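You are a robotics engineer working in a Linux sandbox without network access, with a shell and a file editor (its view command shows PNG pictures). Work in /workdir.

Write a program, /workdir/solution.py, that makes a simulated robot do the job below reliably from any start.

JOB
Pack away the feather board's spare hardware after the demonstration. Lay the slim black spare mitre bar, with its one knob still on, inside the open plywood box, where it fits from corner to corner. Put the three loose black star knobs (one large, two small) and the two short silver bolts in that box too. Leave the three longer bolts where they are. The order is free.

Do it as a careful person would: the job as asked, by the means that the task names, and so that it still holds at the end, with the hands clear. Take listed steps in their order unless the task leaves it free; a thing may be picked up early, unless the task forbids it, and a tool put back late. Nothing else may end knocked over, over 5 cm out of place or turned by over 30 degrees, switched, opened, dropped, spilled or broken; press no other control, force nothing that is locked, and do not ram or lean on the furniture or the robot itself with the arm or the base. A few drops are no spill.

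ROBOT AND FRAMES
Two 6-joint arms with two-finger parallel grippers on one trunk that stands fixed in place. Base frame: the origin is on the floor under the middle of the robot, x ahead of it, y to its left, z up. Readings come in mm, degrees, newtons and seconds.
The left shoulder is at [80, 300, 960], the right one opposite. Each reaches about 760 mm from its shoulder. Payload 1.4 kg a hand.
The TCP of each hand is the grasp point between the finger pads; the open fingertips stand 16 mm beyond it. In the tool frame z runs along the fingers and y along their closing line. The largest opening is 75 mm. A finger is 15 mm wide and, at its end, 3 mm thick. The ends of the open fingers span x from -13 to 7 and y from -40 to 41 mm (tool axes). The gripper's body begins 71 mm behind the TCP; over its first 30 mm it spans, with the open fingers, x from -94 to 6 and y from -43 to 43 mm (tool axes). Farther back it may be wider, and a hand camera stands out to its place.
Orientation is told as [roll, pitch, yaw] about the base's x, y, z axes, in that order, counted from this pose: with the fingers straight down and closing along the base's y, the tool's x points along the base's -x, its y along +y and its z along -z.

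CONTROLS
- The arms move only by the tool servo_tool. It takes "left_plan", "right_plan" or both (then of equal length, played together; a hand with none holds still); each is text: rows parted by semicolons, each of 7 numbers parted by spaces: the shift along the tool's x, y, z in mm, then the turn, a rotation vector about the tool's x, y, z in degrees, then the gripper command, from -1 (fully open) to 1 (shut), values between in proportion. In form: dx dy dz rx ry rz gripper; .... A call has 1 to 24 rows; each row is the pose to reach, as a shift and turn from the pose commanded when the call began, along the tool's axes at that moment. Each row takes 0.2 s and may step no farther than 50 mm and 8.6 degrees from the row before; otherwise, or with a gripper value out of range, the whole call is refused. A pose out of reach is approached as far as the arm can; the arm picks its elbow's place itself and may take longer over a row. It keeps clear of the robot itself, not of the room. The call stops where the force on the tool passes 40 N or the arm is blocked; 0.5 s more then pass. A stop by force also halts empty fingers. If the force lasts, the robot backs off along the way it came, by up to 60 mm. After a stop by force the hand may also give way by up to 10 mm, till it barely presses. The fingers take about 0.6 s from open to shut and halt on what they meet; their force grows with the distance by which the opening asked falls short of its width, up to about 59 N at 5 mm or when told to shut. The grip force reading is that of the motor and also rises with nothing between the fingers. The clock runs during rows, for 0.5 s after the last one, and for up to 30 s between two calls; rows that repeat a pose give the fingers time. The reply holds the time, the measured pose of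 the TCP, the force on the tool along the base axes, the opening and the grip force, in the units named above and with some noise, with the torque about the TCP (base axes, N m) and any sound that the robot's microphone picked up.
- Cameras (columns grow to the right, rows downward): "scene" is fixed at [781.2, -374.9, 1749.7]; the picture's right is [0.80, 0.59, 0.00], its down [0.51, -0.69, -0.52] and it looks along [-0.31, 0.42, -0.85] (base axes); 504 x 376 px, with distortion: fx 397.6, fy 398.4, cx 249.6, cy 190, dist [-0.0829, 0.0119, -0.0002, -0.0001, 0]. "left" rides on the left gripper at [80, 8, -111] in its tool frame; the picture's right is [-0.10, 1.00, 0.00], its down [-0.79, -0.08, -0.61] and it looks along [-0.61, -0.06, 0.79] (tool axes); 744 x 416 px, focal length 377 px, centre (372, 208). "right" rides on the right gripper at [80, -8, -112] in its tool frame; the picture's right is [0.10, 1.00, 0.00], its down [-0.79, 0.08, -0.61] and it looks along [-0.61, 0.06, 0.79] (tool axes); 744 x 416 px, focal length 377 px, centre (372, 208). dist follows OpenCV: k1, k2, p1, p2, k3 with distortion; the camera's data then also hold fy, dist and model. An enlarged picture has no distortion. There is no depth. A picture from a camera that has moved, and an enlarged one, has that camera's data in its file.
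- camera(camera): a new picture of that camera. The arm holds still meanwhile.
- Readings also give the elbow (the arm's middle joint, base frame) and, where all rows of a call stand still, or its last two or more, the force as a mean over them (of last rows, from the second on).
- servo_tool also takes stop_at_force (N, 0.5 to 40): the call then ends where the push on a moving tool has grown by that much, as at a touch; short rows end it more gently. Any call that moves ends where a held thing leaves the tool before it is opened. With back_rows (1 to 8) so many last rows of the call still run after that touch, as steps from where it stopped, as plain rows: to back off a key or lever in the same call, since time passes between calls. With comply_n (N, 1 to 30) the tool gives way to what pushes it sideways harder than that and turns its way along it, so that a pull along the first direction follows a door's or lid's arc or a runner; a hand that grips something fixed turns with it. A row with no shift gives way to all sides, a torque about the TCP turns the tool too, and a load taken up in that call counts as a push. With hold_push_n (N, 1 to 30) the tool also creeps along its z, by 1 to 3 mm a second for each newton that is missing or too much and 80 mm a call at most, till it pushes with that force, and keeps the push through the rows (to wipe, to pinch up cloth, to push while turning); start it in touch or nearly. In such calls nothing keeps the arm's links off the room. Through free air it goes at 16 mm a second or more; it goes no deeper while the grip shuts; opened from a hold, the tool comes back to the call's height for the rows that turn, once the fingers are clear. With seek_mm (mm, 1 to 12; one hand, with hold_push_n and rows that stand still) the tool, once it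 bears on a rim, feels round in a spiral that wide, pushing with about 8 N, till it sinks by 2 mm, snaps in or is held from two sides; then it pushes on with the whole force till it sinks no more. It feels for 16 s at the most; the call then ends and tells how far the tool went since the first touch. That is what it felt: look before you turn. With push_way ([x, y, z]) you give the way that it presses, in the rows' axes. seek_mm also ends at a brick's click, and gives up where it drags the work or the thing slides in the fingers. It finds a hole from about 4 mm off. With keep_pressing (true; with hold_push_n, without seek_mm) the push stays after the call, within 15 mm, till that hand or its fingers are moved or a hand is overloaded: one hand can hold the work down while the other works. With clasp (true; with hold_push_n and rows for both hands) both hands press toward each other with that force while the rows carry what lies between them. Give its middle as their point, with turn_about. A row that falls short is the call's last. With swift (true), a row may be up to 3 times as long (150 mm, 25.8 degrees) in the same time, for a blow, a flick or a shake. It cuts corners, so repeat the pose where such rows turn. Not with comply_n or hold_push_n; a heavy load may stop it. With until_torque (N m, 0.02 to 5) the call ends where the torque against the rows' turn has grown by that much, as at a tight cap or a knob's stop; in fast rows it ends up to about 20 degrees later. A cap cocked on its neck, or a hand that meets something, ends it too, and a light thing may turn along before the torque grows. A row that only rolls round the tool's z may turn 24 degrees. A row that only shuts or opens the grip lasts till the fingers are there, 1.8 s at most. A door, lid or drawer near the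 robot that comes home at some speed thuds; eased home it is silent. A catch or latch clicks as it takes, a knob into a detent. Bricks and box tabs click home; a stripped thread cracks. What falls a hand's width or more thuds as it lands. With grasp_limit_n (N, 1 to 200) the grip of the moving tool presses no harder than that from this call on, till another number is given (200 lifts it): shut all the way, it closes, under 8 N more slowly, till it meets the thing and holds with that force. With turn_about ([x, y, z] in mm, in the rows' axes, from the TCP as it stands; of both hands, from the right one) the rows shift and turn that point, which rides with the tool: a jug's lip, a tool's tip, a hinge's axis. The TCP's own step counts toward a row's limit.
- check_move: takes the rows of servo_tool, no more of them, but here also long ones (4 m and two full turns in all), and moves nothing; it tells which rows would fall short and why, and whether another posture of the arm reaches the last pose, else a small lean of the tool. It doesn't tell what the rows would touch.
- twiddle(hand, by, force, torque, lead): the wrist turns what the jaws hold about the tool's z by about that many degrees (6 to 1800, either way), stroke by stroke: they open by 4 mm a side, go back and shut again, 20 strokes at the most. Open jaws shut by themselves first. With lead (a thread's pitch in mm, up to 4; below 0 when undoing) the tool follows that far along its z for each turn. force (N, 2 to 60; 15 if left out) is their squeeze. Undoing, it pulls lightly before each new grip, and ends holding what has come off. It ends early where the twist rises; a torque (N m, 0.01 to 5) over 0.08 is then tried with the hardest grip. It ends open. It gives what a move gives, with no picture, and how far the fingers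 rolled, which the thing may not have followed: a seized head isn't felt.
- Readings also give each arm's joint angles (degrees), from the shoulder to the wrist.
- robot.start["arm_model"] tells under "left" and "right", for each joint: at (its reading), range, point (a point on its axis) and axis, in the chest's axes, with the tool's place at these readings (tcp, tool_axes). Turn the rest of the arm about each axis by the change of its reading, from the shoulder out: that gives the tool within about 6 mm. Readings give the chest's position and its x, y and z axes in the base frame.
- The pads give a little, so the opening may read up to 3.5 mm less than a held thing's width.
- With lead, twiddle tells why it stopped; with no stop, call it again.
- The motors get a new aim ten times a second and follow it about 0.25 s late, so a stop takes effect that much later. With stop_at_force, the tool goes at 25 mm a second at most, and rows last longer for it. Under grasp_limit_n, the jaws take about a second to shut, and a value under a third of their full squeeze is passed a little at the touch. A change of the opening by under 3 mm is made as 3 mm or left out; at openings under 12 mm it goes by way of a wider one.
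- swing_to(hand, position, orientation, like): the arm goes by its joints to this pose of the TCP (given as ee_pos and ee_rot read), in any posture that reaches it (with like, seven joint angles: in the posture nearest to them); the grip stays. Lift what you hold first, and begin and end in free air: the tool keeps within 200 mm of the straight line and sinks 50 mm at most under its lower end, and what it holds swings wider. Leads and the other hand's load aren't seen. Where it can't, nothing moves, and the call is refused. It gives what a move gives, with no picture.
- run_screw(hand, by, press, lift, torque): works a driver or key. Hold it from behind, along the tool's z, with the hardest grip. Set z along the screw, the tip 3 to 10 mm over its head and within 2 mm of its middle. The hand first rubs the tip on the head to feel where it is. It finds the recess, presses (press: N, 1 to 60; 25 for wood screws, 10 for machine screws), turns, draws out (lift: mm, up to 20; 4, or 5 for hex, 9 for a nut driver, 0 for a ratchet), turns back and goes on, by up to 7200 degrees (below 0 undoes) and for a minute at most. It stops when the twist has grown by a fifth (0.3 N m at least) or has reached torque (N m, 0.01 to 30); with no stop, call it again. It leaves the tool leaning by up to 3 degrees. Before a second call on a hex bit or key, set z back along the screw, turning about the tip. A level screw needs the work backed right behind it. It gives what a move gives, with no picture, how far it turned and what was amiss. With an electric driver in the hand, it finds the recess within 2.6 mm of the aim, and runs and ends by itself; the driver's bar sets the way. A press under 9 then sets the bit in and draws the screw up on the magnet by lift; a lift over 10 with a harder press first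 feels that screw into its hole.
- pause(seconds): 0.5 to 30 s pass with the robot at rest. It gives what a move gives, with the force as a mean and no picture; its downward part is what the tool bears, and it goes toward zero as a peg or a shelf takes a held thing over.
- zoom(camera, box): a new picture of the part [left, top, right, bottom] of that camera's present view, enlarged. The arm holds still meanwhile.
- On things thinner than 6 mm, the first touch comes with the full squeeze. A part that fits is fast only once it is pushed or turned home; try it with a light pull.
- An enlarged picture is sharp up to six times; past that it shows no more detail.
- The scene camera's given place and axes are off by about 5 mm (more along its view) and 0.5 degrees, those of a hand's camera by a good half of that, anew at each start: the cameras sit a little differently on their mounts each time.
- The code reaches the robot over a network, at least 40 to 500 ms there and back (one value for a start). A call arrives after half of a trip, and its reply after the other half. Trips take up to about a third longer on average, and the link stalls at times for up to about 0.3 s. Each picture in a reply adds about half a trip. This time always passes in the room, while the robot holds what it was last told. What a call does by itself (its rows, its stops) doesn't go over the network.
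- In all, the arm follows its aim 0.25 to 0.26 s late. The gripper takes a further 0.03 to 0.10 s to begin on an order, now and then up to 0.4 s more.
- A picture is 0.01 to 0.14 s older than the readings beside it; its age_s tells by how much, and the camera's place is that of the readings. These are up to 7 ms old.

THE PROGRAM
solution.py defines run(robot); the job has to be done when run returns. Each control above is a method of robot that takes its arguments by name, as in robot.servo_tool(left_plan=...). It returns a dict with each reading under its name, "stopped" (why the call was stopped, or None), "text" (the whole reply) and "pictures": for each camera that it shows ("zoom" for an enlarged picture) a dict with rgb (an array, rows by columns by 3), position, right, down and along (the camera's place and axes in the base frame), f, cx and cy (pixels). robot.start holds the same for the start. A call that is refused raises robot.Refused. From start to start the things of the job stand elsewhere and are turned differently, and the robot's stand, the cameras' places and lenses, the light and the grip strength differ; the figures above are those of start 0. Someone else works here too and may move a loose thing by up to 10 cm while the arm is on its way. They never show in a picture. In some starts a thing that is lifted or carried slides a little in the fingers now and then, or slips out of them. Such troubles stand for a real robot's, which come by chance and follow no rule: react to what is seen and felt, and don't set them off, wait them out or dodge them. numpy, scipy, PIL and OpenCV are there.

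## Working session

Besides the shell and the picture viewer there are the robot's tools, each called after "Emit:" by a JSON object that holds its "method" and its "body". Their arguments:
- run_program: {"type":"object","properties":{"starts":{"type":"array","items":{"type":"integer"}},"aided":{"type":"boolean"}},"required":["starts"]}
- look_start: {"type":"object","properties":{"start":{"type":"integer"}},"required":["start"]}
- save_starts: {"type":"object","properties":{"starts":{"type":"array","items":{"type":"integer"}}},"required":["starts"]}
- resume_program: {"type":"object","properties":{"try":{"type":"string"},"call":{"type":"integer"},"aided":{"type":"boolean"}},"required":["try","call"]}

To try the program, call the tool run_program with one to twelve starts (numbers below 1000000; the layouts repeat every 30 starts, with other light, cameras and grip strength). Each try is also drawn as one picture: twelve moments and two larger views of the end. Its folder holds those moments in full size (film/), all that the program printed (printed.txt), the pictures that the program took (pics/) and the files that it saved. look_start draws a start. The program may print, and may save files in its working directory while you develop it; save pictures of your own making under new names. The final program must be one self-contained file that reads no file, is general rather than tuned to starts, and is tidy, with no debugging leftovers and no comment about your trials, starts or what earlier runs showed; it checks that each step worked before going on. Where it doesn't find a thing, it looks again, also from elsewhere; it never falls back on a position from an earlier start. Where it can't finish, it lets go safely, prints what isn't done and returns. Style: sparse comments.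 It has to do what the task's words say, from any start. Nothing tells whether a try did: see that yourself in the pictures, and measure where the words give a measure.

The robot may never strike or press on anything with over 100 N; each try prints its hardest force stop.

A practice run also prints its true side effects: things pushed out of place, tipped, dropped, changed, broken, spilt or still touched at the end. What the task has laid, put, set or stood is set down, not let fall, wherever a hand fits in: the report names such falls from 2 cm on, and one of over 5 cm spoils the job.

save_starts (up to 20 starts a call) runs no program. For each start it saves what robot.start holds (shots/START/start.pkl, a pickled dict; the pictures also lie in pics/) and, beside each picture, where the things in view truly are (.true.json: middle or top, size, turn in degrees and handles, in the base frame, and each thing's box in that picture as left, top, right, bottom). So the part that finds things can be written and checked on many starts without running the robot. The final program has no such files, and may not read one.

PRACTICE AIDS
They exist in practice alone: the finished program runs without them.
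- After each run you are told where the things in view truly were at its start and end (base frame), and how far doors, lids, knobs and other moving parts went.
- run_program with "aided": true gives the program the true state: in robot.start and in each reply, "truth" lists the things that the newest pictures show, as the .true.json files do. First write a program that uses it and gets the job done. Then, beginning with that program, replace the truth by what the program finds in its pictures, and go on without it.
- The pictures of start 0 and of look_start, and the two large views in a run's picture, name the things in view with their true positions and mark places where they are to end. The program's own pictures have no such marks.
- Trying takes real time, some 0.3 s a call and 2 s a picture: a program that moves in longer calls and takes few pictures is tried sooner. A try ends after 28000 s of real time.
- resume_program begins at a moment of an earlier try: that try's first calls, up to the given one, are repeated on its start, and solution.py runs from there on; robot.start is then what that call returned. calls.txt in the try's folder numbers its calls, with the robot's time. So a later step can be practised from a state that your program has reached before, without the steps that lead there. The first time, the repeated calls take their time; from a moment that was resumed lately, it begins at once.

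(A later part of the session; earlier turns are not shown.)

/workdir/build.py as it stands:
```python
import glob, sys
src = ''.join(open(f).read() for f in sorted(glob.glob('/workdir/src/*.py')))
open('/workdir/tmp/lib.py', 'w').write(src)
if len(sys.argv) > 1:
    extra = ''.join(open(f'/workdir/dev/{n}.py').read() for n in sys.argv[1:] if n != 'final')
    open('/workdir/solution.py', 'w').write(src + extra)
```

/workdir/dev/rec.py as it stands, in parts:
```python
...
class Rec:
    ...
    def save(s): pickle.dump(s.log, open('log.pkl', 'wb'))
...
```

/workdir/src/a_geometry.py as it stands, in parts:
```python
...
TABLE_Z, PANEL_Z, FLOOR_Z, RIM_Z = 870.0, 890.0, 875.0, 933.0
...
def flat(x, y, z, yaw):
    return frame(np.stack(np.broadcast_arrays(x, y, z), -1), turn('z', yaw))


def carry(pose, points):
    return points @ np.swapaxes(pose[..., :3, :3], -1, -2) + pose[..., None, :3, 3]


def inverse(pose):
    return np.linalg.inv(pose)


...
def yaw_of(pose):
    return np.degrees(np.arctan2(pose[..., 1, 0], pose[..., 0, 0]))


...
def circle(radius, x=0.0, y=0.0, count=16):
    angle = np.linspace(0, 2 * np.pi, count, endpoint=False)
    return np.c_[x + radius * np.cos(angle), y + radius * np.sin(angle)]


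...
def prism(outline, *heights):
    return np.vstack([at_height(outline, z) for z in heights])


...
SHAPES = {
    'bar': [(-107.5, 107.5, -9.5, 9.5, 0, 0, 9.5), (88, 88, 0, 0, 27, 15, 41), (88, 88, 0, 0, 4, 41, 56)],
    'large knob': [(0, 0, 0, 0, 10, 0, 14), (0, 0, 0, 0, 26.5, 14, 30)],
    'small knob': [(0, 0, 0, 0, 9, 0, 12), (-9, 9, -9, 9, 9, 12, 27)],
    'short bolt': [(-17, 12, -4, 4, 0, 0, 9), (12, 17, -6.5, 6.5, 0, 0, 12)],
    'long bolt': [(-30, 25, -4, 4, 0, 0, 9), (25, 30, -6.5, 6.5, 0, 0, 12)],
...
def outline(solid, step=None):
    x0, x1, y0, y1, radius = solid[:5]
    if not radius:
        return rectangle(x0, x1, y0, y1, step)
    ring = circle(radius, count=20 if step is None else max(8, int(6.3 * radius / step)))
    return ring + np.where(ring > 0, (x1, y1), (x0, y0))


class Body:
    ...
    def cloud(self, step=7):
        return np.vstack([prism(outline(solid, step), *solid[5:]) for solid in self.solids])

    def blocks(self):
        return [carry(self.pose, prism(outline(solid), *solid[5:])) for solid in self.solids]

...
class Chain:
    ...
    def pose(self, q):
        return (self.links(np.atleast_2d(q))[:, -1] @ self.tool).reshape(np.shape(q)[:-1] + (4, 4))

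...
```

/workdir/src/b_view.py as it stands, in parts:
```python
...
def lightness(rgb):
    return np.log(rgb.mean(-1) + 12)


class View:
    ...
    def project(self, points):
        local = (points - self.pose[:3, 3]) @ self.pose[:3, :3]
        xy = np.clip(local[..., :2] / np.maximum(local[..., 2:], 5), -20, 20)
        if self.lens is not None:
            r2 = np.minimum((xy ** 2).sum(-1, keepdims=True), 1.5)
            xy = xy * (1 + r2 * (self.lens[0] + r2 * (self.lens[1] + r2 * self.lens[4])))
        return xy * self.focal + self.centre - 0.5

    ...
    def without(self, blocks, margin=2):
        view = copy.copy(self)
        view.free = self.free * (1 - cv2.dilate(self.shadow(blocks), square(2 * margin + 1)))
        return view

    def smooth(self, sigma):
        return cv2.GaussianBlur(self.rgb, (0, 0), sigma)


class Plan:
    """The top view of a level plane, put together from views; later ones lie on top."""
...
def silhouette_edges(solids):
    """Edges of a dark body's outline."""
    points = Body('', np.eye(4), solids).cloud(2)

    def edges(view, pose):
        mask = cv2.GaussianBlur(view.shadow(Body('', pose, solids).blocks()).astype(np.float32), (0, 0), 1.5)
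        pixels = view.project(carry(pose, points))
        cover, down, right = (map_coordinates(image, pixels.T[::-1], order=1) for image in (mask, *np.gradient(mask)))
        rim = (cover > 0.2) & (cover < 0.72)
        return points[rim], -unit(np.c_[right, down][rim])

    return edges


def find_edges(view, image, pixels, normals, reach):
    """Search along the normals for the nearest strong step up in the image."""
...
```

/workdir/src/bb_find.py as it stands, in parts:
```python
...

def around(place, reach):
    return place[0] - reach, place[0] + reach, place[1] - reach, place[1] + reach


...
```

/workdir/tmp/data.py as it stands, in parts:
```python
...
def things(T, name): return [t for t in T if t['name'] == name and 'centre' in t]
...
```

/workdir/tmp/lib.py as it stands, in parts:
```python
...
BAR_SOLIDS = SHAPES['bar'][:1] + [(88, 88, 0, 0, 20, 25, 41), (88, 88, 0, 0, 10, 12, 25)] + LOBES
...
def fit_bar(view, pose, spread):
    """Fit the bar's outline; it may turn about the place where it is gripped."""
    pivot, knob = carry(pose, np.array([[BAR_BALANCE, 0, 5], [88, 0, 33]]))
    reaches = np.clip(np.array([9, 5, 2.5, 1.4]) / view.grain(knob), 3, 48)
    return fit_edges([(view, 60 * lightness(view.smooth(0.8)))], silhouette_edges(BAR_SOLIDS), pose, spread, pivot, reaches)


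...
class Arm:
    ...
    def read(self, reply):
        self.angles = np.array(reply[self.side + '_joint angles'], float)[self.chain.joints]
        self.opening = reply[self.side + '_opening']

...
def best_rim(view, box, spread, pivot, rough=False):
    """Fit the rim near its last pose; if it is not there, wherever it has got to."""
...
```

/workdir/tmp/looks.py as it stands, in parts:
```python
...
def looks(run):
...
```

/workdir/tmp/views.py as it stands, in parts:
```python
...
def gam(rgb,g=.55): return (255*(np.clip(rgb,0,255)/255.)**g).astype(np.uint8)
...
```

View /workdir/tmp/a.png

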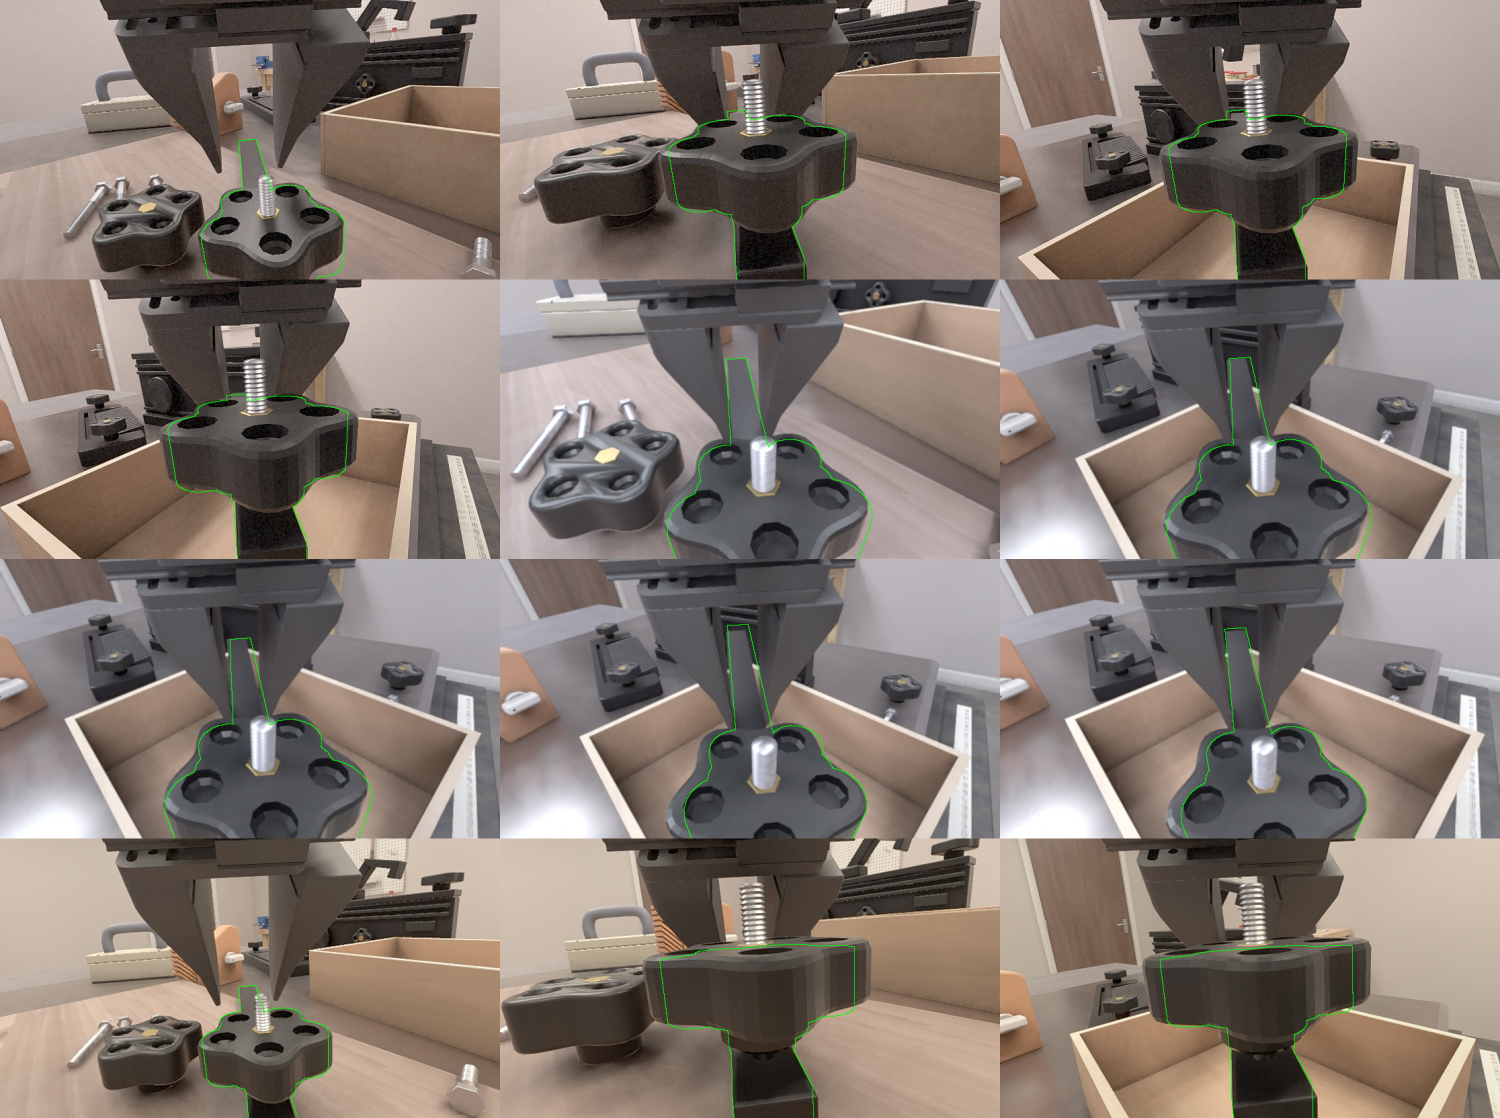

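```bash
cd /workdir/tmp && cat > t22.py <<'E'
from looks import *
ims=[]
for run,n in (('016_start15',32),('015_start0',29),('016_start8',43),('016_start13',27)):
    l=looks(run)[n]; T=l.truth; k=things(T,'threaded star knob')[0]; b=things(T,'plywood box')[0]
    if not ims: print(k, things(T,'large star knob'), things(T,'spare mitre bar'))
    rim=best_rim(l.view,l.room.box.pose,(4,4,4,1,1,1),l.pose[:3,3])
    tb=flat(*b['centre'][:2],RIM_Z,b['yaw']); tb=tb@flat(0,0,0,180*round(yaw_of(inverse(tb)@rim.pose)/180))
    v=copy.copy(l.view); v.pose=inverse(flat(*k['centre'][:2],0,k['yaw']))@tb@inverse(rim.pose)@v.pose
    p=Plan([v],931,(-40,40,-40,40),.2); im=gam(p.rgb,.5).copy()
    P=lambda q:(np.rint((q+40)/.2)).astype(np.int32)
    th=np.linspace(0,2*np.pi,120,endpoint=False)
    cv2.polylines(im,[P(circle(24+2.6*np.cos(5*th),count=120))],True,(0,255,0))
    for c in circle(17,count=5): cv2.polylines(im,[P(circle(4.6,*c))],True,(255,255,0))
    ims.append(im)
save(ims,4)
E
python3 t22.py
```

```text
{'name': 'threaded star knob', 'centre': [468.0, 278.0, 918.0], 'size': [53.0, 50.0, 26.0], 'yaw': 144.0, 'tilt': 0, 'foot_top_z': [905.0, 931.0], 'handles': [[468.0, 278.0, 923.0]]} [{'name': 'large star knob', 'centre': [527.0, 310.0, 905.0], 'size': [52.0, 53.0, 30.0], 'yaw': 110.0, 'tilt': 0, 'foot_top_z': [890.0, 920.0], 'handles': [[528.0, 308.0, 911.0]]}] [{'name': 'spare mitre bar', 'centre': [539.0, 227.0, 918.0], 'size': [215.0, 19.0, 56.0], 'yaw': 144.0, 'tilt': 0, 'foot_top_z': [890.0, 946.0]}]
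```

View /workdir/tmp/a.png

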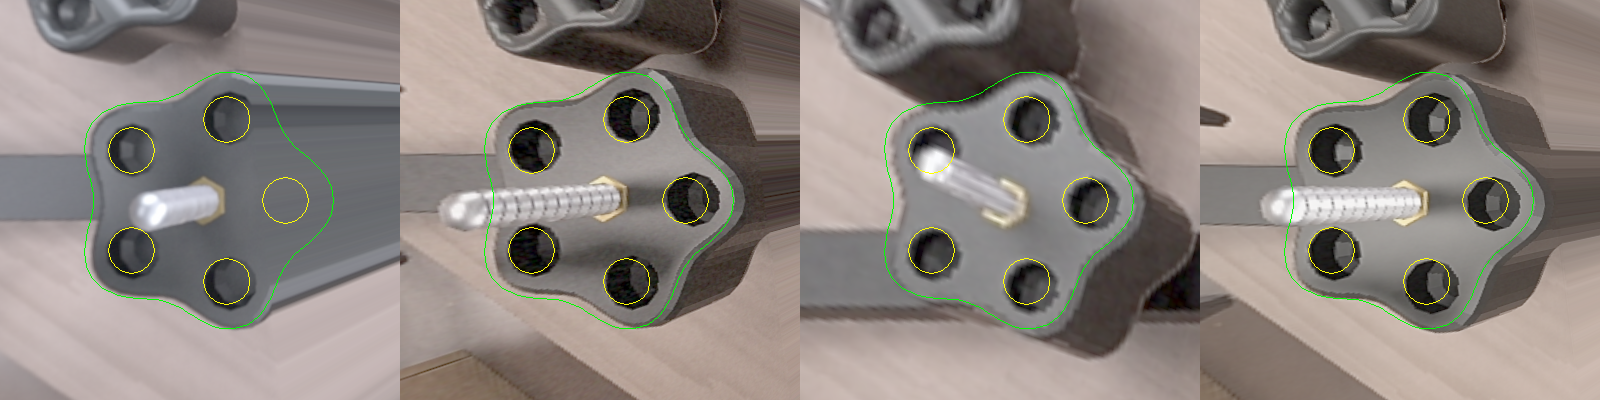

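```bash
cd /workdir && python3 - <<'E'
p='src/b_view.py'; s=open(p).read()
s=s.replace("""    points = Body('', np.eye(4), solids).cloud(2)
""","""    points = np.vstack([prism(outline(solid, 2), *np.linspace(*solid[5:], 7 if solid[4] else 2)) for solid in solids])
""")
open(p,'w').write(s)
p='src/bb_find.py'; s=open(p).read()
a=s.index("LOBES ="); b=s.index("def around")
s=s[:a]+'''BAR_SOLIDS = (SHAPES['bar'][:1] + [(88, 88, 0, 0, 10, 15, 27), (88, 88, 0, 0, 21.3, 26.5, 40.5)]
              + [(88 + x, 88 + x, y, y, 9.3, 26.5, 40.5) for x, y in circle(17.4, count=5)])


'''+s[b:]
open(p,'w').write(s)
E
python3 build.py; cd tmp; python3 t21.py 015_start0 016_start15 016_start22 016_start13 016_start8 016_start29 016_start9 016_start10 015_start6
```

```text
start0 29 near 0.79 185 step [ 0.3  3.  -1.7  0.   0.  -0.5] rim 1.00 e0 [ 3.1 -2.5  1. ] e [ 3.4 -0.2 -0.7] tilt 0 0
start0 38 held 0.55 57 step [-4.7 -0.3  1.3  1.3  0.  -0.8] rim 0.92 e0 [ 6.4  1.3 -2. ] e [ 1.7 -0.7 -0.7] tilt 0 1
start0 42 held 0.67 63 step [-4.  -3.4  1.8 -0.1 -0.   0.9] rim 1.00 e0 [ 4.9  1.3 -2. ] e [ 0.8 -0.7 -0.1] tilt 1 0
start0 46 held 0.70 63 step [-1.9 -1.3 -0.2 -0.4 -1.5 -0.9] rim 1.00 e0 [ 5.1  2.4 -2.2] e [ 2.4 -0.   0. ] tilt 2 0
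start15 32 near 0.86 225 step [-1.   0.8 -3.8  0.1  0.2 -0.1] rim 1.00 e0 [ 2.4 -0.2  0.4] e [ 1.5  0.5 -3.8] tilt 0 0
start15 41 held 0.67 59 step [-2.5 -3.  -0.1  0.5  0.4  0.3] rim 0.87 e0 [ 3.2  1.6 -1.2] e [ 0.9 -1.1 -1.9] tilt 1 1
start15 45 held 0.59 48 step [-1.9 -2.4  1.2  0.9 -0.4 -0.1] rim 0.93 e0 [ 3.6  1.4 -0.8] e [ 1.5 -1.6  1. ] tilt 1 2
start15 49 held 0.74 58 step [-1.8 -3.3  1.2  0.2 -0.6  0.4] rim 0.94 e0 [ 3.3  1.7 -1.5] e [ 1.2 -1.   0.6] tilt 2 2
start15 57 held 0.48 36 step [-6.8 -0.3  0.6  0.8  5.3  0.7] rim 0.93 e0 [3.2 0.9 2.8] e [-1.3  1.2 -4.8] tilt 5 3
start15 60 held 0.51 40 step [-5.8 -2.2 -0.4  0.4  4.4  1.3] rim 0.94 e0 [2.7 1.7 3.2] e [-1.2  1.1 -3.9] tilt 4 4
start22 31 near 0.76 165 step [-3.9  4.4 -0.3  0.  -0.4 -0.8] rim 0.99 e0 [ 3.  -3.  -0.8] e [-1.1  0.2 -0.5] tilt 0 0
start22 44 held 0.80 70 step [ 5.2 -0.2 -3.3  0.5 -3.6  0.2] rim 0.64 e0 [356.7  -8.1  -6.6] e [359.9  -9.5  -4.4] tilt 4 0
start22 48 held 0.64 57 step [ 6.4 -0.2 -1.4  0.5 -3.4 -0.5] rim 1.00 e0 [-2.9  0.6 -5.9] e [ 1.7 -0.6 -2.2] tilt 4 1
start22 50 held 0.65 58 step [ 6.4 -0.5 -2.3  0.7 -3.  -0.6] rim 1.00 e0 [-4.1  0.7 -2. ] e [ 0.7 -1.   0.4] tilt 4 2
start13 27 near 0.85 166 step [-0.3 -0.2 -2.4 -0.  -0.1 -0.1] rim 1.00 e0 [3.5 0.9 1.5] e [ 3.2  0.7 -0.9] tilt 0 0
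start13 38 held 0.63 47 step [ 4.2 -0.5  1.2 -2.  -0.6 -0.3] rim 0.97 e0 [-1.9  0.6 -1.3] e [2.  0.7 0.8] tilt 3 0
start13 62 near 0.76 107 step [-0.6 -0.3 -2.1  0.   0.1 -0.3] rim 1.00 e0 [2.5 2.5 0.6] e [ 1.9  1.8 -1.6] tilt 0 0
start8 29 near 0.53 102 step [-6.6  3.2 -3.6 -0.  -0.3  0. ] rim 0.96 e0 [11.7 -7.6  3.5] e [ 4.9 -4.3  0.5] tilt 1 0
start8 37 near 0.51 96 step [-8.  -2.2 -4.7 -0.2 -0.1  0.9] rim 0.89 e0 [ 8.6 -1.5  3.1] e [ 0.5 -2.1 -1.4] tilt 0 0
start8 48 near 0.47 88 step [ 0.8  0.7 -3.8 -0.1 -0.3  0.3] rim 0.94 e0 [-0.3 -0.1  2.5] e [ 0.3  1.2 -0.7] tilt 0 0
start29 33 near 0.57 112 step [-5.5  0.6 -0.3  0.2 -0.1 -0.3] rim 0.84 e0 [-0.3  3.2 -2.3] e [-5.9  3.3 -2.4] tilt 1 0
start29 47 near 0.51 100 step [-9.7 -0.9 -1.8 -0.2 -0.3  0.6] rim 0.85 e0 [ 0.9  3.3 -2.9] e [-8.9  3.6 -4.2] tilt 0 0
start9 28 near 0.58 94 step [-4.6  2.4 -1.6 -0.1 -0.1  0.6] rim 0.78 e0 [ 3.1 -1.4 -0.2] e [-1.6  2.  -1.5] tilt 0 0
start9 36 near 0.47 81 step [-2.8 -1.6 -1.  -0.2 -0.1  1.5] rim 0.77 e0 [ 3.   1.8 -0.5] e [ 0.1  2.6 -1.3] tilt 0 0
start9 44 near 0.60 80 step [-5.8 -4.  -2.3 -0.3 -0.   2.6] rim 0.87 e0 [ 2.6 -5.2  0.2] e [-3.5 -4.8 -2.1] tilt 0 0
start10 27 near 0.68 93 step [-4.8  1.3 -0.5 -0.1 -0.1  0.4] rim 0.98 e0 [ 3.5 -2.7 -0.2] e [-1.3 -0.7 -0.6] tilt 0 0
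start10 37 near 0.63 111 step [-3.4  0.4 -1.8 -0.  -0.2 -0.2] rim 1.00 e0 [ 1.2 -0.2  0.4] e [-2.3 -0.1 -1.1] tilt 0 0
start10 45 near 0.58 101 step [-5.3 -1.4 -2.  -0.2 -0.   0.9] rim 0.99 e0 [ 1.6 -0.3  0.1] e [-3.8 -0.2 -1.8] tilt 0 0
start6 26 near 0.85 227 step [-2.   3.6 -1.   0.  -0.5 -0.9] rim 1.00 e0 [ 5.1 -0.4 -0. ] e [ 2.7  1.9 -0.3] tilt 0 0
start6 36 held 0.71 66 step [-2.6 -3.4 -1.2 -1.  -0.3  1. ] rim 0.87 e0 [3.9 5.1 0.4] e [ 1.1  3.7 -0.4] tilt 2 0
start6 40 held 0.66 58 step [-5.2  0.5  4.6  0.7  3.7 -0.3] rim 1.00 e0 [ 3.2  1.2 -0. ] e [-0.5  0.9 -1.2] tilt 4 1
start6 44 held 0.72 64 step [-1.7 -2.  -1.5  0.5 -0.6  0.6] rim 1.00 e0 [ 2.8  1.5 -0.2] e [ 0.8  0.2 -0.7] tilt 1 1
```

View /workdir/tmp/a.png

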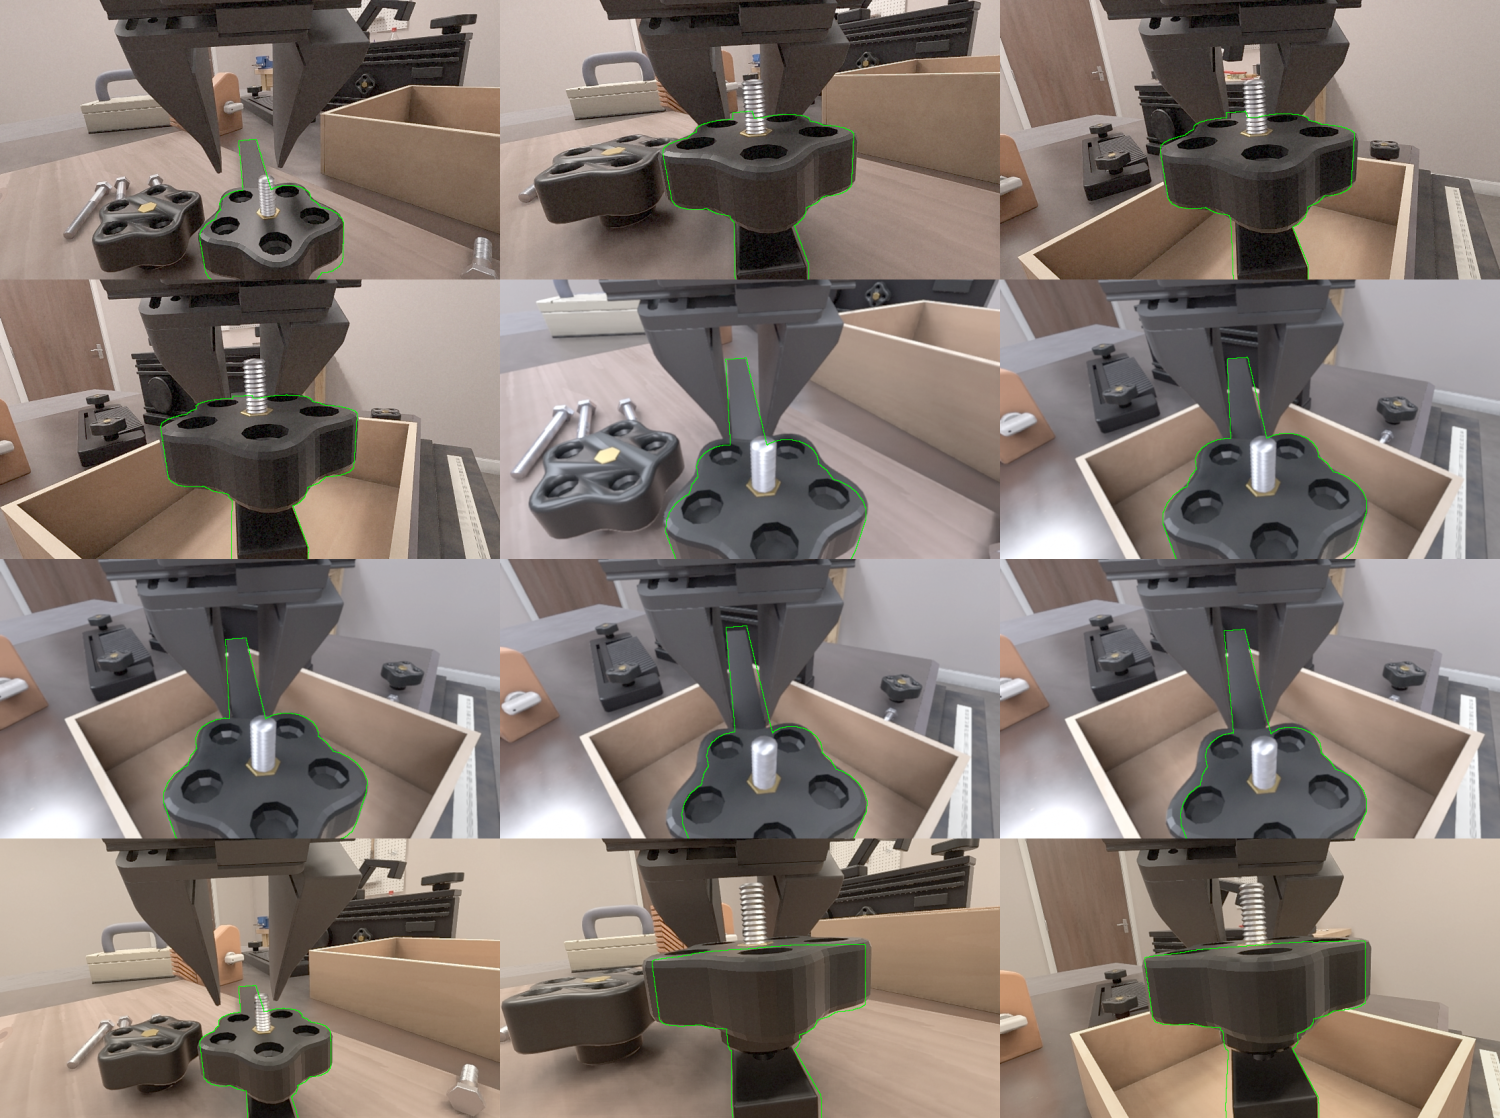

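```bash
cd /workdir/tmp && cat > t23.py <<'E'
from looks import *
ims=[]
for run,n in (('016_start8',29),('016_start29',33),('016_start9',36),('016_start10',45)):
    l=looks(run)[n]; bar=[t for t in l.room.loose if t.kind=='bar'][0]
    v=l.view.without([blk for body in l.room.loose if body is not bar for blk in body.blocks()])
    f=fit_bar(v,bar.pose,(6,6,3,.3,.3,1)); pts,nm=silhouette_edges(BAR_SOLIDS)(v,f.pose); px=v.project(carry(f.pose,pts))
    found,seen,good=find_edges(v,60*lightness(v.smooth(.8)),px,nm,7)
    im=gam(l.view.rgb,.6).copy(); im[v.free==0,2]=130
    for p,q,s,g in zip(px,found,seen,good): cv2.circle(im,tuple(p.round().astype(int)),2,(0,255,0) if g and np.linalg.norm(p-q)<3.3 else (255,255,0) if g else (255,0,0) if s else (200,200,255),-1)
    ims.append(im[::-1,::-1])
save(ims,2)
E
python3 t23.py
```

```text
(no output)
```

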